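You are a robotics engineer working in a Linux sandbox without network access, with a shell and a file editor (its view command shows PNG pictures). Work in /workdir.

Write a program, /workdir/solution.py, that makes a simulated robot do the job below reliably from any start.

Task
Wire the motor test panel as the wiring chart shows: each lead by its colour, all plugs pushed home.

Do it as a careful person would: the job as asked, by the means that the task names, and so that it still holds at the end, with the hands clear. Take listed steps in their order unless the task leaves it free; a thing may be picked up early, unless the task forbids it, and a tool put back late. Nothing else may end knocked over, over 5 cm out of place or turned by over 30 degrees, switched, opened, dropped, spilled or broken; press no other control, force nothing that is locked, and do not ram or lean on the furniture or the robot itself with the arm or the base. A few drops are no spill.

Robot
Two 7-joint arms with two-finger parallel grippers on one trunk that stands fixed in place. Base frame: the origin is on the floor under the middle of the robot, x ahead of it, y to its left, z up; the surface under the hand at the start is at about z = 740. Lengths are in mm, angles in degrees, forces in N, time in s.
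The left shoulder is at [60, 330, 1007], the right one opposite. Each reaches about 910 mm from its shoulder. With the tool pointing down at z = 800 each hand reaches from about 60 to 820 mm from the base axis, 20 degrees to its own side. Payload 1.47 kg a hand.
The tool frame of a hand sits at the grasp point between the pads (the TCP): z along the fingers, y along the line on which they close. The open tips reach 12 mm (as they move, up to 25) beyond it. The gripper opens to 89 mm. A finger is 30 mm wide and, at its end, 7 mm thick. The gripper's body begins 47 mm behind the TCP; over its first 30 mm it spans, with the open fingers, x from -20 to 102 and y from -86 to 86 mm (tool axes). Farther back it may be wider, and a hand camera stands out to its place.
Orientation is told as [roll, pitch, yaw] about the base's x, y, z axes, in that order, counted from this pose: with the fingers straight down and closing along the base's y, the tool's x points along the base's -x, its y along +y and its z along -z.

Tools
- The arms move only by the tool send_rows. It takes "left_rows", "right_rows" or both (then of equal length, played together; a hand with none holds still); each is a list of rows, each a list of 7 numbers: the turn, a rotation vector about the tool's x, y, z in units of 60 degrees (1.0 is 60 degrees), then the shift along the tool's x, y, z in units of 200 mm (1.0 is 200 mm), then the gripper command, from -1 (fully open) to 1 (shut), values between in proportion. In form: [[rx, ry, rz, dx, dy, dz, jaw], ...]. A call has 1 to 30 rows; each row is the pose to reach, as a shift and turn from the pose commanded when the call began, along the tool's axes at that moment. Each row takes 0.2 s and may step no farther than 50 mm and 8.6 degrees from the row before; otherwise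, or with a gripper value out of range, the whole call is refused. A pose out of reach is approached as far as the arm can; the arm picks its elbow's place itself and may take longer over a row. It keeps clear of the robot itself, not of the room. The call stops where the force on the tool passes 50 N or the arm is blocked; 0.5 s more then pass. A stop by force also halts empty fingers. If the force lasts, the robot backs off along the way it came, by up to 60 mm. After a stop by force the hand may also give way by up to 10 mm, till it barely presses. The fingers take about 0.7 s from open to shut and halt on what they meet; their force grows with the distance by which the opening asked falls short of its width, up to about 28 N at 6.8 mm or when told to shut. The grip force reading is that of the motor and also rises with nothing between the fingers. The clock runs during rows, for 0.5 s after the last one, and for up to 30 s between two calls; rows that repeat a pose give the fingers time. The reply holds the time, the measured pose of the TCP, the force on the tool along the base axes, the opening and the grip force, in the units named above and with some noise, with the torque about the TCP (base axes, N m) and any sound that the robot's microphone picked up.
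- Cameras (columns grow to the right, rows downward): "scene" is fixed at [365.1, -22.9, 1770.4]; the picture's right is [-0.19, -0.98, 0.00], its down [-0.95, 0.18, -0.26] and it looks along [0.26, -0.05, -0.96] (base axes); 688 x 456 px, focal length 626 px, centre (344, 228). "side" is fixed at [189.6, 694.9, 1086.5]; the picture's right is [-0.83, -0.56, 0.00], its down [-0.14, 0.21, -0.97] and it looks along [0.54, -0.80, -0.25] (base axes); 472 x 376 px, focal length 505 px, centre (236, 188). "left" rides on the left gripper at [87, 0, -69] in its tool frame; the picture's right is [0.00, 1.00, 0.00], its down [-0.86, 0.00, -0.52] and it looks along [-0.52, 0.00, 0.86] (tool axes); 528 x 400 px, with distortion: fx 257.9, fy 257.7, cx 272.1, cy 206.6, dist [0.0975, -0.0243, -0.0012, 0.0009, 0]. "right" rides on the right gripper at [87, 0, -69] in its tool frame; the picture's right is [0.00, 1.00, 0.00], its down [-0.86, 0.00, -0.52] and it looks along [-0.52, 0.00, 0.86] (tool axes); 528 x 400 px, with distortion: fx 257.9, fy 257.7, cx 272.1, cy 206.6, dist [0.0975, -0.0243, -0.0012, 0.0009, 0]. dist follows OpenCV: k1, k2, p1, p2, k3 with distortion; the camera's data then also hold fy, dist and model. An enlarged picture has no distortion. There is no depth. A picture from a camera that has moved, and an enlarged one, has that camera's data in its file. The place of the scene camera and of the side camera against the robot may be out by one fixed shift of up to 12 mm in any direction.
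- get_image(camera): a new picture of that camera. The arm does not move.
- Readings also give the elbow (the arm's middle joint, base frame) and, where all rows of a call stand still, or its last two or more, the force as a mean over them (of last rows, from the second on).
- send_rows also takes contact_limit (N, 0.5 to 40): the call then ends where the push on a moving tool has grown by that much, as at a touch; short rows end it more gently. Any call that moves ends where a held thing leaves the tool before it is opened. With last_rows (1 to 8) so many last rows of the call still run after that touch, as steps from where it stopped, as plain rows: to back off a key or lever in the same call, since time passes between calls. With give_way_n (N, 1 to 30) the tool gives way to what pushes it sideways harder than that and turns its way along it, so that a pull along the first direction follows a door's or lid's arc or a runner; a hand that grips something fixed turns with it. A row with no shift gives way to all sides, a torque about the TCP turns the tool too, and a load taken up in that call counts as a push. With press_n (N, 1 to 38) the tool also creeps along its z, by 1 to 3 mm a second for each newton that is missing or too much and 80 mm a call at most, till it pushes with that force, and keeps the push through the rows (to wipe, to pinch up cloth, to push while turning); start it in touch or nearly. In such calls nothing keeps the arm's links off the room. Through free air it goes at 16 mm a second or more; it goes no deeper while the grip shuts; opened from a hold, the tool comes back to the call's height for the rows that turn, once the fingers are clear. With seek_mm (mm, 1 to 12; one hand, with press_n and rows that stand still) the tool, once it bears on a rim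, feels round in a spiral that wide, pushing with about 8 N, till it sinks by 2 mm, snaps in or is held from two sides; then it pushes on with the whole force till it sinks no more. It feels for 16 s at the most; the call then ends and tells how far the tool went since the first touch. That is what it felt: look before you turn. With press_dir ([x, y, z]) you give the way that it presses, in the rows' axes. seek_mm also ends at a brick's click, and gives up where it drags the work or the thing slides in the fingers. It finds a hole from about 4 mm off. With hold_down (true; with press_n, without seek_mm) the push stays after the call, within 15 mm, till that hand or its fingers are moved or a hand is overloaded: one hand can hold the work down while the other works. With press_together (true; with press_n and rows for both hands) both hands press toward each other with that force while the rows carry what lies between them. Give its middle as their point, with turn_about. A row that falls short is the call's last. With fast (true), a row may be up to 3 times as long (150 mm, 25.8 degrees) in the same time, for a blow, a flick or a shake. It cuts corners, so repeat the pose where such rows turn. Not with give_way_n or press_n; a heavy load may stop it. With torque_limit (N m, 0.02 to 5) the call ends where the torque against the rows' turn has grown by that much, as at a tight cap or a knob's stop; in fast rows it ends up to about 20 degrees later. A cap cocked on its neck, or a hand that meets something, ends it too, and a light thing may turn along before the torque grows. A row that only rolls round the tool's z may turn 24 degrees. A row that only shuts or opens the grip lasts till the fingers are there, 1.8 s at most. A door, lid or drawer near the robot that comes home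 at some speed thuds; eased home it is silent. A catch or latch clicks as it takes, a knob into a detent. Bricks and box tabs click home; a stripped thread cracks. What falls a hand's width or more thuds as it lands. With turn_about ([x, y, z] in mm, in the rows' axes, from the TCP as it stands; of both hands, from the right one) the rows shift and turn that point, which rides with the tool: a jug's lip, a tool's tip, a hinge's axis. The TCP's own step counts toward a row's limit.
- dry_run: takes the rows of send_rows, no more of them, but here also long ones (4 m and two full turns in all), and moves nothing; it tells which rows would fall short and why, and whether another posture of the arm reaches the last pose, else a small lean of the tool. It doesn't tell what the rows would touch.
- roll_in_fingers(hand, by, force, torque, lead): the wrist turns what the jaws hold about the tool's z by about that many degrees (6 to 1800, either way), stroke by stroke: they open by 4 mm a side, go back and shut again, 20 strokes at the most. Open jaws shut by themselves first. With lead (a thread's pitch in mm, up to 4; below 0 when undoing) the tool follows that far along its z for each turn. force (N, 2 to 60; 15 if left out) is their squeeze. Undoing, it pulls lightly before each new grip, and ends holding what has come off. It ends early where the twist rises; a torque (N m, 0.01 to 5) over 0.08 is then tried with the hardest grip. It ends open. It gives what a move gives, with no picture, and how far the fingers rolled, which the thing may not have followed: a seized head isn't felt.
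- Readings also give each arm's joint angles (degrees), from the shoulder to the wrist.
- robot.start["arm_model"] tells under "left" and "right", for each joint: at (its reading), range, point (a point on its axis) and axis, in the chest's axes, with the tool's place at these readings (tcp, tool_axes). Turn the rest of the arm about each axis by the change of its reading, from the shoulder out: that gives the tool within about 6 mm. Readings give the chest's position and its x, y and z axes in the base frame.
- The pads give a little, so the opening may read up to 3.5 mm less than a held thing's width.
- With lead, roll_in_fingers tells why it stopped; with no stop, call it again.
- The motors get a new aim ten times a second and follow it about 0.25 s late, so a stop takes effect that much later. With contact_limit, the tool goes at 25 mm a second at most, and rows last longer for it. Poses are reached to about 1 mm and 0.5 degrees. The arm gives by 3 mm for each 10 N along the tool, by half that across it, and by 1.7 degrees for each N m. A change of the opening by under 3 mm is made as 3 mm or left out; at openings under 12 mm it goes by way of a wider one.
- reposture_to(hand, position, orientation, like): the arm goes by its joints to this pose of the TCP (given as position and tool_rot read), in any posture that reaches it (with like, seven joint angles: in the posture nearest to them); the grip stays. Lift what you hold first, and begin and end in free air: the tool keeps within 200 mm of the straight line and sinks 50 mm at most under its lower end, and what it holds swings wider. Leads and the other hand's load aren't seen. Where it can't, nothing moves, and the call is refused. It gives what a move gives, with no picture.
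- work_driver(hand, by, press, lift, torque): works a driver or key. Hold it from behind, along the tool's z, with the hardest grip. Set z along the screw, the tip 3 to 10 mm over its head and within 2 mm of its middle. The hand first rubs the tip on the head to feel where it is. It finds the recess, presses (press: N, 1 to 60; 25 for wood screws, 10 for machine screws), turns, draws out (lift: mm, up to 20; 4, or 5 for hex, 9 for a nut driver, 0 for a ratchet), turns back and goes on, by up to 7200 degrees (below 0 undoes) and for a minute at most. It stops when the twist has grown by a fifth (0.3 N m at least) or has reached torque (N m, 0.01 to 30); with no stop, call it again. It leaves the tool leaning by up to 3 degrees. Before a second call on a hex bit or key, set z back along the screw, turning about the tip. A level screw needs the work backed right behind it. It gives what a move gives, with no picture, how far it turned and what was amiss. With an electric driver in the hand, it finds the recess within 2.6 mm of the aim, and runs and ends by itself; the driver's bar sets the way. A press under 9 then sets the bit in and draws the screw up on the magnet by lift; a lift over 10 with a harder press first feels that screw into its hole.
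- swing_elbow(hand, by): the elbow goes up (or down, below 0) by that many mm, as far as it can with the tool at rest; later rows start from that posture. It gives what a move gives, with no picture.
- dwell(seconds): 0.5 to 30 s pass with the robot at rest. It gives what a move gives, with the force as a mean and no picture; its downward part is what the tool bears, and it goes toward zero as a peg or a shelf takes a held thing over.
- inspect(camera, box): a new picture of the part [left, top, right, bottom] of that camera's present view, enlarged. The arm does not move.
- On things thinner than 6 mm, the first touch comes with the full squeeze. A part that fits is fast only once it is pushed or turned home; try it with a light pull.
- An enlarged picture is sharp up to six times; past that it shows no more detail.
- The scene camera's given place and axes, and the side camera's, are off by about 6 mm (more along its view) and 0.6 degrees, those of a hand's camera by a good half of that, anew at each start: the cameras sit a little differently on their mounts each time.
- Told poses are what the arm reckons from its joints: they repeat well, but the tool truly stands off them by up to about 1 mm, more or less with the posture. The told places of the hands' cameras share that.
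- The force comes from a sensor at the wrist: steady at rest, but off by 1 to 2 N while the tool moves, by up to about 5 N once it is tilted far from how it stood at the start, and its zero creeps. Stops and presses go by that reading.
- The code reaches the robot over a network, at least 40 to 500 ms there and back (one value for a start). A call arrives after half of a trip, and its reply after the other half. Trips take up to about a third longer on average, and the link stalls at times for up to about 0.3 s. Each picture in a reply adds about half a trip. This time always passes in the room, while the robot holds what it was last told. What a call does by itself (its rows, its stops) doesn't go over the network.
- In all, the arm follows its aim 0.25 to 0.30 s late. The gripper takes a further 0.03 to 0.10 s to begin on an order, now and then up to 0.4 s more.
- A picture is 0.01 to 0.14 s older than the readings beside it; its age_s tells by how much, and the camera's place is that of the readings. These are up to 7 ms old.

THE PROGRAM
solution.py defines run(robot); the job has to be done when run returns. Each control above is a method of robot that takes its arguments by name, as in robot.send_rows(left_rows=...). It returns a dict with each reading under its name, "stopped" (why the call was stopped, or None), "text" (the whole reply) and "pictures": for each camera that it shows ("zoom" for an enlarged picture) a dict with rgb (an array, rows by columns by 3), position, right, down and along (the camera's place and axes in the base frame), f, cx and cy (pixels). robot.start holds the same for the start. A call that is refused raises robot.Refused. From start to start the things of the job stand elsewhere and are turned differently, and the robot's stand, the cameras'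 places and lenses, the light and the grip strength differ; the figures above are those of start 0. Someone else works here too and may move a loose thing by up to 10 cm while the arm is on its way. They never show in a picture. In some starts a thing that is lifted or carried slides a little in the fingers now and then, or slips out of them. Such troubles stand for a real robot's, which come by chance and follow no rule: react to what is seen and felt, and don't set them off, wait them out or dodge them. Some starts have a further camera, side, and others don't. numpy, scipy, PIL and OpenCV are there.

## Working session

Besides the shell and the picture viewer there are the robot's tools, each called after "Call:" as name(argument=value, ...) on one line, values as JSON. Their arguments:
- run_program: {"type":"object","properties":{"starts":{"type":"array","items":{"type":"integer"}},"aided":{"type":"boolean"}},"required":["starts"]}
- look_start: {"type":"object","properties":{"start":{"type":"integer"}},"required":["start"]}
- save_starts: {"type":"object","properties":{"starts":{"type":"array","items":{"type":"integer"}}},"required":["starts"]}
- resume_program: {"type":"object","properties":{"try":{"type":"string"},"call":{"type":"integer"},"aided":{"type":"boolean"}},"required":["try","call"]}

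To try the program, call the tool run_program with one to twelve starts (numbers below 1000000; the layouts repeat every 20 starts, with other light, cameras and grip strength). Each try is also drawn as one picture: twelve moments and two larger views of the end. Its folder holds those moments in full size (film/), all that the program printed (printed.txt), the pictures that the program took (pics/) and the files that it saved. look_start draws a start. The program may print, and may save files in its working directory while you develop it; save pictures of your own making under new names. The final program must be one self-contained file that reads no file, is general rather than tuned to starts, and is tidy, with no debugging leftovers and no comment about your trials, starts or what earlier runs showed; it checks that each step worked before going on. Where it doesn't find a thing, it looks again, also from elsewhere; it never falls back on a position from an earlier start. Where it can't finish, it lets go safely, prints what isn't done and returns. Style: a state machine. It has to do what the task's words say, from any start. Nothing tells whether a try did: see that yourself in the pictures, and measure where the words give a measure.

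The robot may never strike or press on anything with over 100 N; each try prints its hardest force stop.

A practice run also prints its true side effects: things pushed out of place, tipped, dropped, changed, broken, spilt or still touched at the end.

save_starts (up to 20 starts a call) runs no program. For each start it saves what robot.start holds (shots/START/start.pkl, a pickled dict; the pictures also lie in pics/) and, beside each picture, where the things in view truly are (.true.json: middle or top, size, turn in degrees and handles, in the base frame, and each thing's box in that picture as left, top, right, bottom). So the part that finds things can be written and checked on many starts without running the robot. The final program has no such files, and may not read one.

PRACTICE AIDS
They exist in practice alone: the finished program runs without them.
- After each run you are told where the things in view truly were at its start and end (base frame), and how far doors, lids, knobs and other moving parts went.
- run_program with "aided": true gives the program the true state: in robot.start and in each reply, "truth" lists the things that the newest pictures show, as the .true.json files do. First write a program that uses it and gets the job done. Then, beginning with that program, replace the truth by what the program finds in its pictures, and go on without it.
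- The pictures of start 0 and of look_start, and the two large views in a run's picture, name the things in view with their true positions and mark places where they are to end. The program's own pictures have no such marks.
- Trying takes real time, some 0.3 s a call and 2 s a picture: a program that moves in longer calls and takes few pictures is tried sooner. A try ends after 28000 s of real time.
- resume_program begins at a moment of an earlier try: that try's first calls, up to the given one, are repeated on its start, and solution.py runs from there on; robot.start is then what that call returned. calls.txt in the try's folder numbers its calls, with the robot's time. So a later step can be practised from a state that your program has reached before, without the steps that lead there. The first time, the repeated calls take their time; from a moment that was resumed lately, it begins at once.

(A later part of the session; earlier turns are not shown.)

```bash
cd /workdir && cat src/b_motion.py
```

```text
# ---------------------------------------------------------------- arms and obstacles

class Chain:
    """The kinematics of one arm, for many postures at once."""

    def __init__(self, start, side):
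        model = start["arm_model"][side]
        chest, origin = np.array(start["chest axes"]).T, np.array(start["chest position"])
        self.zero = np.radians(model["at"])
        self.low, self.high = np.radians(model["range"]).T
        self.points = np.array(model["point"]) @ chest.T + origin
        self.axes = unit(np.array(model["axis"]) @ chest.T)
        self.tcp = chest @ model["tcp"] + origin
        self.tool = Rotation.from_matrix(chest @ np.array(model["tool_axes"]).T).as_matrix()
        self.skew = np.array([np.cross(np.eye(3), axis) for axis in self.axes])
        self.mirror = np.sign(self.axes[4] @ (self.points[5] - self.points[3]))
        self.wall = -np.inf  # the y of the wall to the right, once it is known

    def forward(self, q):
        """TCP, tool axes, joint places and joint axes of the postures q."""
        change = np.atleast_2d(q) - self.zero
        n = len(change)
        R, shift = np.tile(np.eye(3), (n, 1, 1)), np.zeros((n, 3))
        places, axes = np.empty((n, 7, 3)), np.empty((n, 7, 3))
        for j, K in enumerate(self.skew):
            places[:, j], axes[:, j] = R @ self.points[j] + shift, R @ self.axes[j]
            angle = change[:, j, None, None]
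            R = R @ (np.eye(3) + np.sin(angle) * K + (1 - np.cos(angle)) * (K @ K))
            shift = places[:, j] - R @ self.points[j]
        return R @ self.tcp + shift, R @ self.tool, places, axes

    def solve(self, p, R, q, rounds=40, ease=0.0):
        """Postures near q for the poses p, R, and which of them get there.

        With ease, the spare joint motion lifts the elbow, draws it off the wall and leaves
        the joints' ends; without, this is how the arm itself follows a straight move."""
        q = np.array(np.atleast_2d(q), float)
        low, high = self.low + 0.1, self.high - 0.1
        for k in range(rounds + 1):
            tcp, tool, places, axes = self.forward(q)
            miss = np.hstack([(p - tcp) / 300, turn_vector(R @ tool.transpose(0, 2, 1))])
            if k == rounds:
                return q, np.linalg.norm(miss, axis=1) < 3e-3
            J = np.concatenate([np.cross(axes, tcp[:, None] - places) / 300, axes], 2)
            wish = np.zeros_like(q)
            if ease and k < rounds - 2:
                wish = np.maximum(0, low + 0.6 - q) - np.maximum(0, q - high + 0.6)
                housing = places[:, 3] - 72 * self.mirror * axes[:, 3]
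                sway = np.cross(axes[:, :3], housing[:, None] - places[:, :3]) / 300
                sag = np.clip((places[:, 0, 2] + 200 - places[:, 3, 2]) / 300, 0, 1)
                crowded = np.clip((self.wall + 135 - housing[:, 1]) / 70, 0, 1)
                wish[:, :3] += sway[..., 2] * sag[:, None] + sway[..., 1] * crowded[:, None]
                wish *= ease
            rest = miss - np.einsum("nji,nj->ni", J, wish)
            gain = np.linalg.solve(J.transpose(0, 2, 1) @ J + 5e-4 * np.eye(6), rest[..., None])
            step = wish + (J @ gain)[..., 0]
            step *= np.minimum(1, 0.4 / (np.abs(step).max(1) + 1e-9))[:, None]
            q = np.clip(q + step, low, high)

    def strain(self, q):
        """How awkward postures are: joints near their ends, a low or inward elbow, a stretch."""
        q = np.atleast_2d(q)
        places = self.forward(q)[2]
        room = np.degrees(np.minimum(q - self.low, self.high - q))
        shoulder, elbow, wrist = places[:, 0], places[:, 3], places[:, 5]
        return ((np.maximum(0, 28 - room) / 12) ** 2).sum(1) \
            + (np.maximum(0, shoulder[:, 2] + 140 - elbow[:, 2]) / 90) ** 2 \
            + (np.maximum(0, 190 - np.hypot(elbow[:, 1], np.maximum(elbow[:, 0], 0))) / 50) ** 2 \
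            + (np.maximum(0, np.linalg.norm(wrist - shoulder, axis=1) - 620) / 15) ** 2

    def balls(self, places, axes):
        """Balls that cover the arm between shoulder and wrist: their places and radii."""
        shoulder, top, elbow, wrist = places[:, [0, 2, 3, 5]].transpose(1, 0, 2)
        hinge, fore, bend = self.mirror * axes[:, 3:6].transpose(1, 0, 2)
        points = [0.2 * shoulder + 0.8 * top, elbow, elbow - 72 * hinge,
                  wrist - 262 * fore - 55 * hinge, wrist - 175 * fore - 10 * hinge,
                  wrist - 95 * fore - 36 * bend, wrist - 52 * bend, wrist]
        return np.stack(points, 1), np.array([60.0, 56, 52, 52, 55, 58, 50, 55])


def finger_balls(gap):
    """Small balls along the rims of the finger tips: x, y, z and radius in the tool frame."""
    tip = PAD_TIP - 13.0 * (gap / FULL_GAP) ** 3
    rim = [(x, tip - 3.5) for x in (-12.5, -6, 0, 6, 12.5)]
    rim += [(x, tip - back) for x in (-12.5, 12.5) for back in (11, 20, 32)]
    balls = [(x, s * (gap / 2 + 3.5), z, 3.5) for x, z in rim for s in (-1, 1)]
    balls += [(0, s * (gap / 2 + 6.5), tip - back, 7.5) for back in (21, 34) for s in (-1, 1)]
    return np.array(balls)


def body_balls(gap):
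    """Balls that cover the gripper's body, its linkage, its camera and the flange."""
    paired = [(0, gap / 2 + 14, -26, 15), (0, 47 + gap / 3, -58, 13), (0, 26, -70, 29),
              (0, 22, -105, 34), (0, 14, -140, 40), (-45, 9, -96, 17), (-45, 9, -117, 17)]
    single = [(93, 0, -86, 20), (70, 0, -105, 8), (50, 0, -118, 8),
              (0, 0, -180, 41), (0, 0, -220, 41), (0, 0, -255, 43)]
    return np.array([(x, s * y, z, r) for x, y, z, r in paired for s in (-1, 1)] + single, float)


def box_distance(points, boxes):
    """The distance from points to the nearest of some boxes (low corner, high corner)."""
    best = np.full(points.shape[:-1], np.inf)
    for low, high in boxes:
        out = np.maximum(np.asarray(low) - points, points - np.asarray(high))
        inside = np.minimum(out.max(-1), 0)
        best = np.minimum(best, np.sqrt((np.maximum(out, 0) ** 2).sum(-1)) + inside)
    return best


class Room:
    """What the arms have to keep clear of."""

    def __init__(self, panel, filled=()):
        self.panel, self.filled = panel, list(filled)
        h = MODULE_HALF
        self.low = [((BOARD_X[0], -BOARD_Y, -99), (BOARD_X[1], BOARD_Y, BOARD_TOP))]
        self.low += [((x - h, y - h, -99), (x + h, y + h, -COLLAR_H)) for x, y in MODULES.values()]
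        for name, (r, top) in KNOBS.items():
            x, y = MODULES[name]
            self.low.append(((x + 23 - r, y - r, -9), (x + 23 + r, y + r, top)))
        self.cords = []
        for name in self.filled:
            at = SOCKETS[name]
            self.low.append((at - [7, 7, 5], at + [7, 7, PLUG_END - PIN_END + 6]))
            self.cords.append((at - [35, 35, 0], at + [35, 35, 80]))
        self.tall = [((-2000, -2000, -999), (2000, RIGHT_WALL, 2000)),
                     ((-150, LEFT_CLUTTER, -99), (40, 2000, BENCH_TOP + 45)),
                     ((-200, LEFT_CLUTTER + 140, -99), (40, 2000, BENCH_TOP + 260)),
                     ((40, LEFT_CLUTTER + 20, -99), (2000, 2000, BENCH_TOP + 340))]

    def distance(self, points):
        """From points in the base frame to everything solid but the bench top."""
        own = self.panel.to_own(points)
        x, y, z = own[..., 0], own[..., 1], own[..., 2] - BENCH_TOP
        chart = np.maximum.reduce([0.906 * (BOARD_X[1] - x) + 0.423 * z, z - 290,
                                   -270 - y, y - 370])
        best = np.minimum(chart, box_distance(own, self.tall))
        near = (z < 190) & (np.abs(x) < 230) & (np.abs(y) < 260)
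        best[near] = np.minimum(best[near], box_distance(own[near], self.low))
        return best

    def ball_room(self, p, R, balls, bench=True):
        """The least clearance of balls that ride with tools at the poses p, R."""
        points = p[:, None] + balls[:, :3] @ R.transpose(0, 2, 1)
        gaps = self.distance(points)
        if bench:
            gaps = np.minimum(gaps, points[..., 2] - self.panel.bench)
        return (gaps - balls[:, 3]).min(1)

    def among_cords(self, p, R, balls):
        """How deep such balls reach in among the cords that arch over the plugs."""
        if not self.cords:
            return np.zeros(len(p))
        points = self.panel.to_own(p[:, None] + balls[:, :3] @ R.transpose(0, 2, 1))
        return np.maximum(0, balls[:, 3] - box_distance(points, self.cords)).max(1)


class Arm:
    """One arm of the robot: its readings, its moves and the planning of its postures."""

    def __init__(self, link, side):
        self.link, self.side = link, side
        self.sign = 1 if side == "left" else -1
        self.chain = Chain(link.last, side)
        self.random = np.random.default_rng(1)
        self.jaw, self.other, self.home = -1.0, None, None
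        self.mount = np.zeros(6)  # how the camera sits off its told place: shift, turn

    # Readings

    def read(self, name):
        return np.array(self.link.last[f"{self.side}_{name}"], float)

    @property
    def pose(self):
        rot = Rotation.from_euler("xyz", self.read("tool_rot"), degrees=True).as_matrix()
        return self.read("position"), rot @ HAND_DOWN

    @property
    def joints(self):
        return np.radians(self.read("joint angles"))

    @property
    def gap(self):
        return float(self.read("finger_gap"))

    @property
    def force(self):
        steady = f"{self.side}_mean force" in self.link.last
        return self.read("mean force" if steady else "ft_force")

    # Moves

    def shift(self, by, spin=(0, 0, 0), step=25.0, rest=2, **options):
        """Move the commanded pose by a shift and a turn (base axes); True if not stopped."""
        R = self.pose[1]
        by, spin = R.T @ np.asarray(by, float), R.T @ np.asarray(spin, float)
        n = int(np.ceil(max(np.linalg.norm(by) / step, np.linalg.norm(spin) / 6, 1)))
        n = min(n, 30 - rest)
        rows = [floats([*spin * k / n / 60, *by * k / n / 200, self.jaw]) for k in range(1, n + 1)]
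        reply = self.link.call("send_rows", **{f"{self.side}_rows": rows + rows[-1:] * rest},
                               **options)
        return not reply["stopped"]

    def move(self, p, R=None, **options):
        """Go straight to a pose; True if not stopped."""
        here, axes = self.pose
        spin = np.zeros(3) if R is None else \
            Rotation.from_matrix(R @ axes.T).as_rotvec(degrees=True)
        return self.shift(p - here, spin, **options)

    def trace(self, places, axes, **options):
        """Go through some poses in one call; True if not stopped."""
        here, start = self.pose
        rows, p, R = [], here, start
        for goal, goal_axes in zip(places, axes):
            spin = Rotation.from_matrix(goal_axes @ R.T).as_rotvec(degrees=True)
            n = int(np.ceil(max(np.linalg.norm(goal - p) / 40, np.linalg.norm(spin) / 8, 1)))
            for share in np.arange(1, n + 1) / n:
                turned = Rotation.from_matrix(start.T @ turn(spin * share) @ R)
                rows.append(floats([*turned.as_rotvec(degrees=True) / 60,
                                    *(p + (goal - p) * share - here) @ start / 200, self.jaw]))
            p, R = goal, goal_axes
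        reply = self.link.call("send_rows", **{f"{self.side}_rows": rows[:30]}, **options)
        return not reply["stopped"]

    def set_gap(self, gap):
        self.jaw = float(np.clip(1 - 2 * gap / FULL_GAP, -1, 1))
        self.shift(np.zeros(3), rest=1)

    def repose(self, q, p=None, R=None):
        """Go by the joints to the posture q (to the pose p, R, if given)."""
        if p is None:
            p, R = (part[0] for part in self.chain.forward(q)[:2])
        angles = Rotation.from_matrix(R @ HAND_DOWN).as_euler("xyz", degrees=True)
        try:
            reply = self.link.call("reposture_to", hand=self.side, position=floats(p),
                                   orientation=floats(angles), like=floats(np.degrees(q)))
        except self.link.robot.Refused:
            return False
        return not reply["stopped"] and np.linalg.norm(self.pose[0] - p) < 10

    def line_up(self, room, places, axes, goal):
        """Swing the elbow so that tracing these poses will end near the posture goal."""
        p, R = self.pose
        for place, tool in [*zip(places[::-1], axes[::-1]), (p, R)]:
            goal, reached = self.chain.solve(place, tool, goal, 5)
        apart = np.abs(goal - self.joints).max()
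        for left in range(int(np.ceil(apart / 0.3)), 0, -1) if reached[0] and apart > 0.1 else ():
            q, reached = self.chain.solve(p, R, self.joints + (goal - self.joints) / left, 5)
            clear = self.arm_room(room, np.vstack([self.joints, q]))
            if not reached[0] or np.abs(q - self.joints).max() > 0.5 \
                    or clear[1] < min(22, clear[0]) or not self.repose(q[0], p, R):
                break

    # Planning

    def hand(self):
        """Balls over the hand as it is open now, in the tool frame."""
        return np.vstack([body_balls(self.gap), finger_balls(self.gap)[::3]])

    def all_balls(self, q, gap):
        """Balls over the whole arm and hand in the postures q: their places and radii."""
        p, R, places, axes = self.chain.forward(q)
        hand = np.vstack([body_balls(gap), [(0, s * (gap / 2 + 6), 4, 24) for s in (-1, 1)]])
        links, radii = self.chain.balls(places, axes)
        return (np.concatenate([links, p[:, None] + hand[:, :3] @ R.transpose(0, 2, 1)], 1),
                np.concatenate([radii, hand[:, 3]]))

    def arm_room(self, room, q, parked=False):
        """Clearance of the arm from the room, and of arm and hand from the rest of the robot.

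        With parked, the other arm is taken to have made way."""
        points, radii = self.all_balls(q, 40.0)
        links = points[:, :8]
        gaps = np.minimum(room.distance(links), links[..., 2] - room.panel.bench) - radii[:8]
        known = parked and self.other.home is not None
        theirs, their_radii = self.other.all_balls(self.other.home if known else self.other.joints,
                                                   self.other.gap)
        solid, solid_radii = list(theirs[0, ::2]), list(their_radii[::2] + 15)
        for arm in (self, self.other):
            solid += [arm.chain.points[0] - [0, 0, down] for down in (0, 110, 220)]
            solid_radii += [75.0] * 3
        apart = np.linalg.norm(points[:, 2::2, None] - np.array(solid), axis=-1) \
            - radii[2::2, None] - np.array(solid_radii)
        return np.minimum(gaps.min(1), apart.min((1, 2)) - 15)

    def postures(self, room, p, R, seeds=40, parked=False):
        """Free postures for the poses p, R: which pose each is for, the posture, its cost."""
        p, R = np.reshape(p, (-1, 3)), np.reshape(R, (-1, 3, 3))
        which = np.repeat(np.arange(len(p)), seeds)
        q = self.random.uniform(self.chain.low, self.chain.high, (len(which), 7))
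        near = np.arange(len(q)) % 3 == 0
        q[near] = self.joints + self.random.normal(0, 0.4, (near.sum(), 7))
        q[::seeds] = self.joints
        q, _ = self.chain.solve(p[which], R[which], q, 22)
        q, reached = self.chain.solve(p[which], R[which], q, 14, ease=0.3)
        which, q = which[reached], q[reached]
        if not len(q):
            return which, q, np.zeros(0)
        clear = self.arm_room(room, q, parked)
        cost = self.chain.strain(q) + (np.maximum(0, 70 - clear) / 30) ** 2
        return which[clear > 30], q[clear > 30], cost[clear > 30]

    def way_costs(self, room, starts, ends):
        """The costs of going straight by the joints; infinite where that isn't free."""
        starts, ends = np.broadcast_arrays(np.atleast_2d(starts), np.atleast_2d(ends))
        n = int(np.clip(np.abs(ends - starts).max() / 0.12, 6, 30))
        q = starts[:, None] + np.linspace(0, 1, n)[:, None] * (ends - starts)[:, None]
        q = q.reshape(-1, 7)
        p, R = self.chain.forward(q)[:2]
        hand = self.hand()
        cost = np.abs(ends - starts).max(1) * 0.6 + np.linalg.norm(ends - starts, axis=1) * 0.3 \
            + room.among_cords(p, R, hand + [0, 0, 0, 25]).reshape(-1, n).max(1) / 8
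        for clear, margin, slack in ((room.ball_room(p, R, hand), 40, 4),
                                     (self.arm_room(room, q), 22, 0.1)):
            clear = clear.reshape(-1, n)
            cost[clear.min(1) < np.minimum(margin, clear[:, [0, -1]].min(1) - slack)] = np.inf
        return cost

    def route(self, room, goals, costs):
        """The best of some goal postures (its index) and the postures on the way there."""
        here = self.joints
        order = np.argsort(costs + 0.6 * np.abs(goals - here).max(1))[:14]
        total = costs[order] + self.way_costs(room, here, goals[order])
        least = (costs[order] + 1.2 * np.abs(goals[order] - here).max(1)).min()
        best, answer = total.min(), (order[total.argmin()], [goals[order[total.argmin()]]])
        for attempt, k in enumerate(np.resize(order[:4], 10)):
            if best < least + 1.5 or (np.isfinite(best) and attempt >= 4):
                break
            share = self.random.uniform(0, 1, (90, 1))
            via = here + share * (goals[k] - here) + self.random.normal(0, 0.45, (90, 7))
            via = np.clip(via, self.chain.low + 0.15, self.chain.high - 0.15)
            p, R = self.chain.forward(via)[:2]
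            via = via[(p[:, 2] > room.panel.bench + 180) & (self.arm_room(room, via) > 30)
                      & (room.ball_room(p, R, self.hand()) > 60)][:20]
            if len(via):
                cost = costs[k] + 0.5 + self.way_costs(room, here, via) \
                    + self.way_costs(room, via, goals[k])
                if cost.min() < best:
                    best, answer = cost.min(), (k, [via[cost.argmin()], goals[k]])
        return answer if np.isfinite(best) else (None, [])

    def follow(self, way, p=None, R=None):
        """Go through postures, in pieces short enough to stay on the planned way."""
        for k, goal in enumerate(way):
            start = self.joints
            pieces = max(1, int(np.ceil((np.abs(goal - start) / [1, 1, 1, 1, 1.3, 1.3, 2]).max())))
            for piece in range(1, pieces + 1):
                last = piece == pieces and k == len(way) - 1
                q = start + (goal - start) * piece / pieces
                if not (self.repose(q, p, R) if last else self.repose(q)):
                    return False
        return True

    def go(self, room, p, R, extra=0.0):
        """Take the empty hand to the best of some poses; False if none can be reached."""
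        p, R = np.reshape(p, (-1, 3)), np.reshape(R, (-1, 3, 3))
        extra = np.broadcast_to(extra, len(p))
        free = np.flatnonzero(room.ball_room(p, R, self.hand()) > 25)
        for _ in range(3 if len(free) else 0):
            which, q, cost = self.postures(room, p[free], R[free], max(12, 120 // len(free)))
            if not len(q):
                return False
            k, way = self.route(room, q, cost + extra[free[which]])
            if way and self.follow(way, p[free[which[k]]], R[free[which[k]]]):
                return True
        return False

    def reach(self, room, q, p=None, R=None):
        """Take the empty hand to a posture (to the pose p, R, if given); False if it can't."""
        for _ in range(2):
            way = self.route(room, q[None], np.zeros(1))[1]
            if way and self.follow(way, p, R):
                return True
        return False

    def park(self, room):
        """Stand high up on the own side, out of the other arm's way."""
        if self.home is None:
            spot = self.chain.points[0] + [240, 0, 90]
            spot[1] = max(spot[1] + self.sign * 30, self.chain.wall + 170)
            headings = -self.sign * np.array([45.0, 90, 135])
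            if self.go(room, np.tile(spot, (3, 1)), tool_axes(headings, 0)):
                self.home = self.joints
            return
        for _ in range(3):
            if np.linalg.norm(self.pose[0] - self.chain.forward(self.home)[0]) < 15 \
                    or self.reach(room, self.home):
                return
            self.shift(UP * 60, contact_limit=6)

    def look_at(self, room, target, distance, headings=range(0, 360, 30), slants=(0,)):
        """Aim the camera at a point from that far; slant is the view's angle to the vertical."""
        options = np.array([(h, s) for s in slants for h in headings], float)
        R = tool_axes(options[:, 0], CAMERA_TILT - options[:, 1])
        along = R @ [-np.sin(np.radians(CAMERA_TILT)), 0, np.cos(np.radians(CAMERA_TILT))]
        p = target - along * distance - R @ CAMERA_AT
        return self.go(room, p, R, np.abs(options[:, 1] - slants[0]) / 12)


class Link:
    """The calls to the robot, and its latest readings."""

    def __init__(self, robot):
        self.robot, self.last, self.heard = robot, robot.start, ""

    def call(self, name, **arguments):
        self.last = getattr(self.robot, name)(**arguments)
        self.heard += "".join(line for line in self.last["text"].splitlines()
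                              if line.startswith("heard"))
        return self.last
```

```bash
cd /workdir && cat src/c_view.py src/d_panel.py src/e_survey.py src/f_plugs.py
```

```text
# ---------------------------------------------------------------- cameras

class View:
    """A picture with its camera's place."""

    def __init__(self, picture, mount=None):
        self.rgb = picture.get("rgb")
        self.told_place = np.array(picture["position"], float)
        self.told_axes = np.column_stack([picture[k] for k in ("right", "down", "along")])
        self.focal = np.array([picture["f"], picture.get("fy", picture["f"])])
        self.centre = np.array([picture["cx"], picture["cy"]]) - 0.5
        self.radial = picture["dist"][:2] if "dist" in picture else (0.0, 0.0)
        self.remount(np.zeros(6) if mount is None else mount)

    def remount(self, mount):
        self.place = self.told_place + self.told_axes @ mount[:3]
        self.axes = self.told_axes @ turn(mount[3:])

    def project(self, points):
        own = (np.asarray(points, float) - self.place) @ self.axes
        flat = own[..., :2] / np.maximum(own[..., 2:], 1.0)
        r2 = np.minimum((flat ** 2).sum(-1, keepdims=True), 2.5)
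        return flat * (1 + self.radial[0] * r2 + self.radial[1] * r2 ** 2) * self.focal + self.centre

    def sees(self, points, border=0):
        uv = self.project(points)
        return ((uv >= border) & (uv <= np.array(self.rgb.shape[1::-1]) - 1 - border)).all(-1)

    def sample(self, image, points):
        """An image of this view at some points (an array of rows by columns by 3)."""
        uv = np.clip(self.project(points), -9, 9999).astype(np.float32)
        return cv2.remap(image, uv[..., 0], uv[..., 1], cv2.INTER_LINEAR)


def plane_grid(centre, half, step):
    """Level points about a centre; the rows go along x and the columns along y."""
    xs, ys = (np.arange(-h, h + step / 2, step) for h in np.broadcast_to(half, 2))
    return centre + np.stack(np.broadcast_arrays(xs[:, None], ys[None], 0.0), -1)


class Eye:
    """The camera on a hand."""

    def __init__(self, arm):
        self.arm, self.link = arm, arm.link
        picture = self.link.robot.get_image(camera=arm.side)["pictures"][arm.side]
        self.size = np.array(picture["rgb"].shape[1::-1], float)
        self.lens = View(picture)
        p, R = arm.pose
        self.offset, self.attitude = R.T @ (self.lens.told_place - p), R.T @ self.lens.told_axes

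    def crop(self, low, high):
        box = [int(round(v)) for v in (*low, *high)]
        reply = self.link.robot.inspect(camera=self.arm.side, box=box)
        view = View(reply["pictures"]["zoom"], self.arm.mount)
        view.side = self.arm.side
        return view

    def shoot(self, points, zoom=6.0):
        """An enlarged picture that holds these points."""
        p, R = self.arm.pose
        self.lens.told_place, self.lens.told_axes = p + R @ self.offset, R @ self.attitude
        self.lens.remount(self.arm.mount)
        uv = np.clip(self.lens.project(np.reshape(points, (-1, 3))), 0, self.size)
        half = self.size * np.clip((np.ptp(uv, axis=0) / self.size).max(), 1 / zoom, 1) / 2
        middle = np.clip((uv.min(0) + uv.max(0)) / 2, half, self.size - half)
        return self.crop(middle - half, middle + half)

    def overview(self):
        """The whole view at twice the sharpness, pieced together from its quarters."""
        quarter, size = self.size * 0.54, (2 * self.size).astype(int)
        focal, centre = 2.08 * self.lens.focal[0], 2 * self.lens.centre
        canvas = np.zeros((size[1], size[0], 3), np.uint8)
        for corner in ((0, 0), (1, 0), (0, 1), (1, 1)):
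            low = (self.size - quarter) * corner
            view = self.crop(low, low + quarter)
            scale = focal / view.focal[0]
            warp = np.column_stack([np.eye(2) * scale, centre - scale * view.centre])
            cv2.warpAffine(view.rgb, warp, canvas.shape[1::-1], canvas,
                           borderMode=cv2.BORDER_TRANSPARENT)
        view.rgb, view.focal, view.centre = canvas, np.full(2, focal), centre
        return view


def panel_pattern(step, yaw):
    """Two kernels that answer to the panel's white faces and to its red collars."""
    own = plane_grid(np.zeros(3), (160, 180), step) @ turn([0, 0, yaw])
    edge = np.min([np.abs(own[..., :2] - at).max(-1) for at in MODULES.values()], 0)
    red = np.min([np.linalg.norm(own - at, axis=-1)
                  for name, at in SOCKETS.items() if name.endswith("OUT")], 0)

    def kernel(inside, around):
        return (inside / inside.sum() - around / around.sum()).astype(np.float32)

    return (kernel(edge < MODULE_HALF - 3, (edge > MODULE_HALF) & (edge < MODULE_HALF + 9)),
            kernel(red < COLLAR_R, (red > COLLAR_R + 3) & (red < COLLAR_R + 9)))


def find_panel(views, bench=740.0):
    """Roughly where the panel stands, from the best of some views, and how well it matched."""
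    step, z = 3.0, bench - BENCH_TOP
    grid = plane_grid(np.array([570.0, 0.0, z - COLLAR_H]), (390, 540), step)
    maps = []
    for view in views:
        rgb = view.sample(cv2.GaussianBlur(view.rgb, (0, 0), 0.7), grid).astype(np.float32) + 8
        white = np.minimum(rgb.min(-1) / np.percentile(view.rgb.min(-1), 98), 1)
        red = np.clip(np.log(rgb[..., 0] / rgb[..., 1:].max(-1)) / 0.5 - 0.3, 0, 1)
        maps.append((white.astype(np.float32), red))
    best, pose = 0.0, None
    for yaw in np.arange(-30.0, 31.0, 3.0):
        kernels = panel_pattern(step, yaw)
        for pair in maps:
            faces, collars = (np.maximum(cv2.filter2D(m, -1, k, borderType=cv2.BORDER_CONSTANT), 0)
                              for m, k in zip(pair, kernels))
            score = np.sqrt(faces * collars)
            at = np.unravel_index(score.argmax(), score.shape)
            if score[at] > best:
                best, pose = float(score[at]), (*grid[at][:2], z, yaw)
    return (Panel(*pose) if pose else None), best


def collar_outline(view, green, at):
    """The middle of the collar near a point, from its outline on the white face, or None."""
    rays = level(np.arange(0.0, 360.0, 12.0))
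    slant = (at - view.place)[:2] / (view.place[2] - at[2])
    radius = COLLAR_R + np.abs(rays[:, :2] @ slant) * COLLAR_H / 2
    across = np.linspace(-2.4, 2.4, 25)
    basis = np.column_stack([rays[:, :2], np.ones(len(rays))])
    for _ in range(4):
        points = at + rays[:, None] * (radius[:, None] + across)[..., None]
        if not view.sees(points, 1).all():
            return None
        shade = view.sample(green, points)
        dark, light = np.median(shade[:, :3]), np.median(shade[:, -3:])
        if light < 1.35 * dark + 10:
            return None
        inside = np.clip(((light + dark) / 2 - shade) / (0.4 * (light - dark)) + 0.5, 0, 1)
        edge = inside.mean(1) * 5.0 - 2.5
        good = np.abs(edge - np.median(edge)) < 2.5
        for limit in (0.8, 0.45):
            fit = np.linalg.lstsq(basis[good], edge[good], rcond=None)[0]
            good = np.abs(edge - basis @ fit) < limit
            if good.sum() < 8:
                return None
        at = at + [fit[0], fit[1], 0]
    return at if good.mean() > 0.8 and abs(fit[2]) < 1.0 else None


def find_collars(view, panel, names, reach):
    """The pixels of those sockets' collars that a view shows within reach of their places."""
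    step = 1.0
    middles = {name: panel.socket(name) - UP * COLLAR_H / 2 for name in names}
    middles = {name: at for name, at in middles.items() if view.sees(at)}
    green = view.rgb[..., 1].astype(np.float32)
    r = np.linalg.norm(plane_grid(np.zeros(3), 11, step), axis=-1)
    disc, ring = (r > 3) & (r < COLLAR_R - 0.5), (r > COLLAR_R + 1) & (r < 11)
    kernel = (ring / ring.sum() - disc / disc.sum()).astype(np.float32)
    answers = {}
    for name, at in middles.items():
        patch = np.log(view.sample(green, plane_grid(at, reach + 11, step)) + 15)
        answers[name] = np.clip(cv2.filter2D(patch, -1, kernel)[11:-11, 11:-11], 0, 1.2)
    if not answers:
        return {}
    shifts = plane_grid(np.zeros(3), reach, step)
    common = shifts.reshape(-1, 3)[sum(answers.values()).argmax()]
    near = np.linalg.norm(shifts - common, axis=-1) < 6
    found = {}
    for name, answer in answers.items():
        at = collar_outline(view, green, middles[name] + shifts[near][answer[near].argmax()])
        if at is not None:
            found[name] = view.project(at)
    return found


def adjust(panel, sightings):
    """Fit the panel's pose and the hand cameras' mounts to the collars seen in many views.

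    Gives the panel, the mounts and the typical misfit in mm."""
    sides = ("left", "right")
    spread = np.concatenate([[30, 30, 10, 5], np.tile([3, 3, 3, 0.4, 0.4, 0.4], 2)])
    first = np.concatenate([panel.pose, np.zeros(12)])

    def misfits(x):
        guess, errors = Panel(*x[:4]), []
        for view, found in sightings:
            view.remount(x[4:].reshape(2, 6)[sides.index(view.side)])
            at = np.array([guess.socket(name) for name in found]) - UP * COLLAR_H / 2
            scale = np.linalg.norm(at - view.place, axis=1, keepdims=True) / view.focal
            errors.append(((view.project(at) - list(found.values())) * scale).ravel())
        return np.concatenate(errors)

    x = least_squares(lambda x: np.concatenate([misfits(x) / 0.7, (x - first) / spread]),
                      first, loss="soft_l1", f_scale=2.0, x_scale=spread).x
    return Panel(*x[:4]), dict(zip(sides, x[4:].reshape(2, 6))), np.median(np.abs(misfits(x)))


def sight_socket(view, panel, name, empty):
    """Where a socket is as this view has it, from the empty sockets' collars; and how many."""
    found = find_collars(view, panel, empty, 7)
    socket, spread = panel.socket(name), np.array([1.5, 1.5, 1.2, 0.3, 0.3, 0.3])
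    if not found:
        return socket, 0
    arms = np.array([panel.socket(other) for other in found]) - UP * COLLAR_H / 2 - socket
    scale = np.linalg.norm(socket + arms - view.place, axis=1, keepdims=True) / view.focal

    def misfits(x):
        seen = view.project(socket + x[:3] + arms @ turn(x[3:]).T) - list(found.values())
        return np.concatenate([(seen * scale).ravel() / 0.12, x / spread])

    x = least_squares(misfits, np.zeros(6), loss="soft_l1", f_scale=1.5, x_scale=spread).x
    return socket + x[:3], len(found)


# ---------------------------------------------------------------- finding plugs

@dataclass
class Plug:
    """Where a plug is: the tip of its pin, and the way that the pin points."""
    colour: str
    tip: np.ndarray
    axis: np.ndarray
    score: float = 0.0
    views: list = field(default_factory=list)

    def at(self, station):
        return self.tip - np.multiply.outer(station, self.axis)

    @property
    def middle(self):
        return self.at(MIDDLE)

    def levelled(self):
        axis = unit(self.axis * [1, 1, 0])
        return Plug(self.colour, self.middle + MIDDLE * axis, axis, self.score, self.views)

    def surround(self, margin):
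        """Points all round the plug, for framing a picture."""
        return (self.at([0, PLUG_END])[:, None] + margin * np.vstack([np.eye(3), -np.eye(3)]))


def ramp(x, low, high):
    return np.clip((x - low) / (high - low), 0, 1)


def likeness(rgb, colour):
    """How much each pixel looks like a lead's colour, or like brass."""
    light = np.log(rgb.astype(np.float32) + 8)
    u, v = light[..., 0] - light[..., 1], light[..., 2] - light[..., 1]
    if colour == "red":
        return ramp(u + 0.3 * v, 0.2, 0.6)
    if colour == "green":
        return ramp(np.minimum(-u, -v), 0.1, 0.4)
    if colour == "blue":
        return ramp((v - u) / 2, 0.12, 0.34)
    golden = ramp(np.abs(u - 0.12), 0.45, 0.25)
    if colour == "yellow":
        return ramp(-v, 0.35, 0.85) * golden
    if colour == "brass":
        return ramp(-v, 0.1, 0.65) * golden * (1 - 0.6 * ramp(-v, 0.85, 1.1))
    grey = ramp(np.hypot(u, v), 0.4, 0.2)
    lightness = light.max(-1)
    return (5.6 - grey * lightness - (1 - grey) * np.maximum(lightness, 4.9)) / 0.55


def plug_match(body, brass, spots, headings, step):
    """How well level plugs with their middles at some pixels of two plan views fit them."""
    ahead = level(headings)[None, :, None, :2] / step
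    left = level(headings + 90)[None, :, None, :2] / step

    def read(image, station, side):
        at = spots[:, None, None] + (MIDDLE - station.reshape(-1, 1)) * ahead \
            + side.reshape(-1, 1) * left
        at = at.reshape(len(spots), -1, 2).astype(np.float32)
        values = cv2.remap(image, at[..., 1], at[..., 0], cv2.INTER_LINEAR,
                           borderMode=cv2.BORDER_REPLICATE)
        return values.reshape(len(spots), len(headings), -1)

    def mean(image, stations, sides):
        return read(image, *np.meshgrid(stations, sides)).mean(-1)

    def beside(image, stations, side):
        one, other = mean(image, stations, [side]), mean(image, stations, [-side])
        return 0.7 * np.maximum(one, other) + 0.3 * np.minimum(one, other)

    along, pin_along, arc = [18, 24, 30, 35, 41], [2.5, 6, 9, 12.5], np.linspace(-1.6, 1.6, 9)
    inside = np.minimum(mean(body, along[:3], [-4, 0, 4]), mean(body, along[2:], [-4, 0, 4]))
    pin = mean(brass, pin_along, [0])
    marks = [inside - beside(body, along, 10), inside - beside(body, [9, 12], 5),
             mean(body, [46, 49, 52], [-1.5, 1.5]) - beside(body, [49, 53], 7.5),
             pin - beside(brass, pin_along[:3], 4.5),
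             pin - 0.85 * read(brass, -6 * np.cos(arc), 6 * np.sin(arc)).max(-1)]
    return np.prod(np.clip(marks, 0, 0.9), axis=0) ** 0.2


def spot_plugs(view, colour, height, count=5):
    """The likeliest places of level plugs of a colour at that height in a view."""
    step = 1.25
    reach = (view.place[2] - height) / -view.axes[2, 2]
    grid = plane_grid(view.place + view.axes[:, 2] * reach, 420, step)
    seen = view.sees(grid)
    body, brass = (view.sample(likeness(view.rgb, name), grid) for name in (colour, "brass"))
    thick = cv2.erode(cv2.GaussianBlur(body, (0, 0), 1), np.ones((3, 3)))
    thick -= cv2.morphologyEx(thick, cv2.MORPH_OPEN, np.ones((17, 17)))
    thin = cv2.morphologyEx(brass, cv2.MORPH_TOPHAT, np.ones((7, 7)))
    promise = np.clip(thick, 0, 0.6) * np.clip(cv2.dilate(thin, np.ones((37, 37))), 0, 0.4) * seen
    promise[::2, ::2] = promise[1::2, 1::2] = 0
    spots = np.column_stack(np.unravel_index(np.argsort(-promise, axis=None)[:2500], seen.shape))
    headings = np.arange(0.0, 360.0, 6.0)
    match = plug_match(body, brass, spots, headings, step)
    places, best, plugs = grid[tuple(spots.T)], match.max(1), []
    while len(plugs) < count and best.max() > 0.15:
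        k = best.argmax()
        axis = level(headings[match[k].argmax()])
        plugs.append(Plug(colour, places[k] + axis * MIDDLE, axis, float(best[k]), [view]))
        best[np.linalg.norm(places - places[k], axis=1) < 11] = 0
    return plugs


def plug_outline():
    """Points of a plug's outline: station, offset, bulge, outward normal (two), part, weight."""
    rows = []
    for side in (-1, 1):
        rows += [(s, side * PIN_R, 0, 0, side, 0, 1.0) for s in np.linspace(2.5, 10.5, 5)]
        rows += [(s, side * 6.2, 0, 0, side, 1, 0.7) for s in np.linspace(17.5, 41.5, 7)]
        rows += [(s, side * (4.4 - 0.14 * (s - BODY_END)), 0, 0, side, 3, 0.4) for s in (49, 52)]
        rows += [(PIN_END, side * y, np.sqrt(6.2 ** 2 - y * y), 1, 0, 2, 1.3) for y in (3, 4, 5)]
        rows += [(BODY_END, side * y, -np.sqrt(6.2 ** 2 - y * y), -1, 0, 3, 1.0)
                 for y in (4.9, 5.4)]
        rows += [(0, side * y, np.sqrt(1.2 ** 2 - y * y), 1, 0, 0, 1.6) for y in (0.2, 0.7)]
    outline = np.array(rows, float)
    outline[:, :2] += outline[:, 3:5] * [0.45, -0.25]  # blur eats into the edges
    return outline


OUTLINE = plug_outline()


def outline_points(view, tips, axes):
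    """For many poses of a plug: its outline as a view shows it, and the outward normals."""
    station, offset, bulge, forward, sideways = OUTLINE[:, :5].T[..., None]
    core = tips[:, None] - station * axes[:, None]
    sight = unit(view.place - core)
    facing = (sight * axes[:, None]).sum(-1, keepdims=True)
    ahead = unit(axes[:, None] - facing * sight)
    across = np.cross(ahead, sight)
    return (core + offset * across + bulge * np.abs(facing) * ahead,
            forward * ahead + sideways * across)


def fit_plug(guess, views, shifts, turns, rounds=11):
    """The pose near a guess whose outline best matches some views.

    shifts and turns are the uncertainties of the guess: vectors in mm and in degrees."""
    shifts, turns = np.reshape(shifts, (-1, 3)), np.radians(np.reshape(turns, (-1, 3)))
    part, weight = OUTLINE[:, 5], OUTLINE[:, 6] / OUTLINE[:, 6].sum()
    images = [cv2.GaussianBlur(np.dstack([likeness(view.rgb, "brass"),
                                          likeness(view.rgb, guess.colour),
                                          np.sqrt(view.rgb.mean(-1, dtype=np.float32)) / 2.5]),
                               (0, 0), 0.9) for view in views]

    def poses(x):
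        axes = unit(guess.axis + np.cross(x[:, len(shifts):] @ turns, guess.axis))
        return guess.at(24.0) + x[:, :len(shifts)] @ shifts + 24 * axes, axes

    def contrasts(x, bands):
        total = 0.0
        for view, image in zip(views, images):
            points, normals = outline_points(view, *poses(x))
            for band in bands:
                inward = np.where(part == 0, min(band, 1.3), band)[:, None]
                step = view.sample(image, points - inward * normals) \
                    - view.sample(image, points + band * normals)
                colour = np.clip(np.where(part == 0, step[..., 0], step[..., 1]), -0.2, 1)
                total = total + np.tanh(1.3 * colour + 0.4 * np.abs(step[..., 2]) * (band < 0.6))
        return total / len(views) / len(bands)

    random, size = np.random.default_rng(0), len(shifts) + len(turns)
    mean, spread = np.zeros(size), np.eye(size)
    for k in range(rounds):
        band = 2.2 * (0.2 / 2.2) ** (k / (rounds - 1))
        x = random.multivariate_normal(mean, spread, 900 if k == 0 else 260)
        score = contrasts(x, (band, 2 * band) if k > 2 else (band,)) @ weight \
            - 0.004 * (x ** 2).sum(1)
        elite = x[np.argsort(-score)[:26]]
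        spread = 0.75 * np.cov(elite.T) * 1.3 + 0.25 * spread * (k > 0)
        mean = elite.mean(0)
    match = contrasts(mean[None], (1.0,))[0]
    pin, body = match[part == 0].mean(), match[(part == 1) | (part == 2)].mean()
    tip, axis = poses(mean[None])
    return Plug(guess.colour, tip[0], axis[0], float(np.sqrt(max(pin, 0) * max(body, 0))), views)


def fit_lying(guess, views, slack=2.5, lean=3.0, rise=1.5):
    """Fit a plug that lies about where guessed, free to be higher or lower in the first view."""
    sight = unit(guess.middle - views[0].place)
    return fit_plug(guess, views, [[slack, 0, 0], [0, slack, 0], sight * rise / -sight[2]],
                    [UP * 6, unit(np.cross(guess.axis, UP)) * lean])


def rest_on_panel(plug, panel):
    """A plug spotted at the bench's level, moved along the line of sight onto what bears it."""
    eye = plug.views[0].place
    for top in (-COLLAR_H, BOARD_TOP):
        middle = eye + (plug.middle - eye) * (panel.origin[2] + top + BODY_R - eye[2]) \
            / (plug.middle[2] - eye[2])
        if panel.top_at(middle) >= top:
            return Plug(plug.colour, middle + MIDDLE * plug.axis, plug.axis, plug.score, plug.views)
    return plug


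def clutter_map(views):
    """A function that tells how much lies on the bench at some points, from 0 to 1."""
    images = []
    for view in views:
        light = np.log(cv2.GaussianBlur(view.rgb, (0, 0), 1.2).astype(np.float32) + 8)
        bench = np.log(cv2.medianBlur(view.rgb, 41).astype(np.float32) + 8)
        tint = np.ptp(light - np.median(light[::9, ::9], axis=(0, 1)), axis=-1)
        marks = np.maximum(ramp(tint, 0.15, 0.3), ramp(np.abs(light - bench).max(-1), 0.15, 0.3))
        images.append(cv2.dilate(marks, np.ones((17, 17))))

    def clutter(points):
        seen = [np.where(view.sees(points, 12), view.sample(image, points), np.nan)
                for view, image in zip(views, images)]
        return np.nan_to_num(np.fmin.reduce([points[..., 0] * np.nan, *seen]), nan=0.3)

    return clutter
```

```bash
cd /workdir && cat src/dev.py sh.py ld.py; cat p2.py; ls runs
```

```text
# ======== DEV ========
import pickle as _pk, time as _tm
np.set_printoptions(precision=1, suppress=True, linewidth=200)
class Spy:
    """Logs calls, keeps pictures (as jpg-free png are in pics/) with readings and truth."""
    def __init__(s, robot):
        s._r=robot; s.start=dict(robot.start); s.Refused=robot.Refused; s.last=robot.start; s.n=0; s.shots=[]; s.tag=''; s.log=open('log.txt','w'); s.t0=_tm.time(); s.truth=None
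    def __getattr__(s, name):
        def f(**k):
            try: r=getattr(s._r,name)(**k)
            except s._r.Refused as e:
                s.log.write(f'   REFUSED {name} {e}\n'); s.log.flush(); print('   REFUSED',name,str(e)[:200]); raise
            s.n+=1
            if 'truth' in r: s.truth=r['truth']
            if name in('inspect','get_image'):
                pic=dict(list(r['pictures'].values())[0]); rgb=pic.pop('rgb')
                pic['png']=cv2.imencode('.jpg',rgb[:,:,::-1],[1,97])[1].tobytes()
                pic.update(n=s.n,tag=s.tag,cam=k['camera'],read={a:b for a,b in s.last.items() if a not in('pictures','truth','text','arm_model')},truth=r.get('truth'),extra=dict(SPY_EXTRA))
                with open('shots.pk','ab') as o: _pk.dump(pic,o)
                s.log.write(f'{s.n} {name} {k} [{s.tag}]\n')
                if name=='get_image' and 'left_position' not in r: r={**s.last,**r}
            else:
                s.last=r
                h=k.get('hand') or ('left' if 'left_rows' in k else 'right')
                ex=[x[:110] for x in r['text'].split('\n') if not x.startswith(('left_','right_','time','chest','left joints','right joints'))]
                o={a:b for a,b in k.items() if a not in('left_rows','right_rows','hand','position','orientation','like')}
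                lk=' like_err %.0f'%np.abs(np.array(k['like'])-r[h+'_joint angles']).max() if 'like' in k else ''
                s.log.write(f"{s.n} t={r['time']} {name[:4]} {h[0]} {r[h+'_position']} {r[h+'_tool_rot']} F{np.array(r.get(h+'_mean force',r[h+'_ft_force']))} g{r[h+'_finger_gap']} q{np.round(r[h+'_joint angles']).astype(int)} el{np.round(r[h+'_elbow']).astype(int)}{lk} {o or ''} {ex or ''}\n")
            s.log.flush()
            return r
        return f
SPY_EXTRA={}

def dev_plug(job,p):
    T=job.link.robot.truth
    s=f'at {p.at(26.5)} h{heading_of(p.axis):.0f} p{np.degrees(np.arcsin(p.axis[2])):.0f}'
    T=[t for t in T or [] if t['name']==p.colour+' plug']
    if not T: return s
    t=min(T,key=lambda t:np.linalg.norm(p.at(26.5)-t['centre']))
    return s+f" err {p.at(26.5)-t['centre']} tilt {t.get('tilt')}"


class _P(_pk.Pickler):
    def persistent_id(s,o):
        if isinstance(o,type) and globals().get(o.__name__) is o and o.__module__==Job.__module__: return o.__name__
        if isinstance(o,Spy): return 'SPY'
        if isinstance(o,np.ndarray) and o.dtype==np.uint8 and o.ndim==3: return 'PIC'
class _U(_pk.Unpickler):
    def persistent_load(s,n): return s.spy if n=='SPY' else None if n=='PIC' else globals()[n]
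def dev_state(job,state):
    import io
    spy=job.link.robot; spy.tag=state.name
    print(f"-- {job.link.last['time']:.0f}s #{spy.n} {state.name} {job.colour} [{_tm.time()-spy.t0:.0f}]",flush=True)
    b=io.BytesIO(); _P(b).dump(job)
    with open('states.pk','ab') as o: _pk.dump((spy.n,state.name,b.getvalue()),o)
    if spy.n>DEV_LIMIT: raise SystemExit('too many calls')
def dev_states(run):
    out=[]
    with open(f'/workdir/runs/{run}/states.pk','rb') as f:
        while True:
            try: out.append(_pk.load(f))
            except EOFError: return out
def dev_load(blob,spy):
    import io
    u=_U(io.BytesIO(blob)); u.spy=spy; job=u.load(); job.overviews=[]; return job
DEV_LIMIT=2500
def dev_run(robot):
    spy=Spy(robot)
    try:
        if 'arm_model' in robot.start: return Job(spy).run()
        run,n,name=open('/workdir/resume.txt').read().split()
        blob=[b for k,s,b in dev_states(run) if k==int(n) and s==name][0]
        job=dev_load(blob,spy); spy.n=int(n); spy.last=job.link.last
        job.run(State[name])
    except SystemExit as e: print(e)
import sys; from ld import *; from mont import mont
def show(run,ns,cols=4,scale=0.7):
    S={s['n']:s for s in load(run)}; ims=[]
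    for n in ns:
        n=min(S,key=lambda k:(abs(k-n),k)); im=S[n]['rgb'][:,:,::-1].copy(); cv2.putText(im,f"{run[4:]} {n} {S[n]['tag']}",(5,18),0,0.6,(255,0,255),2); ims.append(im)
    return ims
if __name__=='__main__':
    ims=[]
    for a in sys.argv[3:]:
        r,ns=a.split(':'); ims+=show(r,[int(x) for x in ns.split(',')])
    mont('v/m.png',ims,int(sys.argv[1]),float(sys.argv[2]))
import pickle,cv2,numpy as np
def load(run):
    out=[]
    with open(f'/workdir/runs/{run}/shots.pk','rb') as f:
        while True:
            try: p=pickle.load(f)
            except EOFError: break
            p['rgb']=np.ascontiguousarray(cv2.imdecode(np.frombuffer(p.pop('png'),np.uint8),1)[:,:,::-1]); out.append(p)
    return out
exec(open('p1.py').read().split("if __name__")[0])
def homes(arms,panel):
    room=Room(panel)
    for a in arms: a.chain.wall=panel.to_base([0,RIGHT_WALL,0])[1]
    for a in arms:
        spot=a.chain.points[0]+[240,0,90]; spot[1]=max(spot[1]+a.sign*30,a.chain.wall+170)
        w,q,c=a.postures(room,np.tile(spot,(3,1)),tool_axes(-a.sign*np.array([45.,90,135]),0)); k,way=a.route(room,q,c); a.home=q[k]
        a.link.last[a.side+'_joint angles']=np.degrees(q[k])
    return [np.degrees(a.home).round() for a in arms]
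def desc(pl):
    if not pl: return 'NONE'
    s=f'{pl.arm.side[0]} a{pl.grasp.angle} c{pl.way.cost:.1f}({pl.target.cost:.1f}) {pl.target.socket}'
    if pl.place: return s+f' LAY {pl.place.middle[:2].round()} h{heading_of(pl.place.axis):.0f}'
    return s+f' lean {heading_of(pl.way.axes[-1][:,0]):.0f}'+(f' land {heading_of(pl.target.landing.axis):.0f}' if pl.target.landing else '')
if __name__=='__main__':
  for k in map(int,sys.argv[1:]):
    arms,panel,T=setup(k); print('start',k,panel.pose,homes(arms,panel)); filled=[]
    cl=lambda g:np.zeros(g.shape[:-1])
    for c,socks in WIRING.items():
        room=Room(panel,filled); plugs=[]
        for t in [t for t in T if t['name'].startswith(c)][:2]:
            a=level(t['yaw']-90); plugs.append(Plug(c,np.array(t['centre'])+a*26.5,a))
        if not plugs: continue
        t0=time.time(); tg=hoist_targets(arms,room,plugs[0],cl); t1=time.time()
        s=f'  {c:6} {plugs[0].middle[:2].round()} h{heading_of(plugs[0].axis):4.0f} ({t1-t0:.0f}s) '
        pl=plan_plug(arms,room,plugs,tg+[Target(n,cost=12) for n in socks],cl,lambda p:LEANING+FROM_ABOVE)
        s+=desc(pl)+f' ({time.time()-t1:.0f}s)'
        if pl and pl.target.landing:
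            f=pl.target.socket; o=[n for n in socks if n!=f][0]
            s+=' | '+desc(plan_plug(arms,Room(panel,filled+[f]),[landed(pl.target.landing)],[Target(o,panel.socket(f))],cl,lambda p:LEANING+FROM_ABOVE))
        print(s,flush=True); filled+=socks
002_start0
003_start0
004_start0
005_start0
006_start0
007_start0
008_start0
009_start0
010_start0
010_start8
011_start1
011_start13
011_start17
011_start19
011_start23
011_start44
011_start7
011_start9
012_start8
013_start0
013_start1
013_start7
013_start9
014_start7
015_start1
016_start0
016_start1
016_start12
016_start2
016_start7
016_start9
017_start0
```

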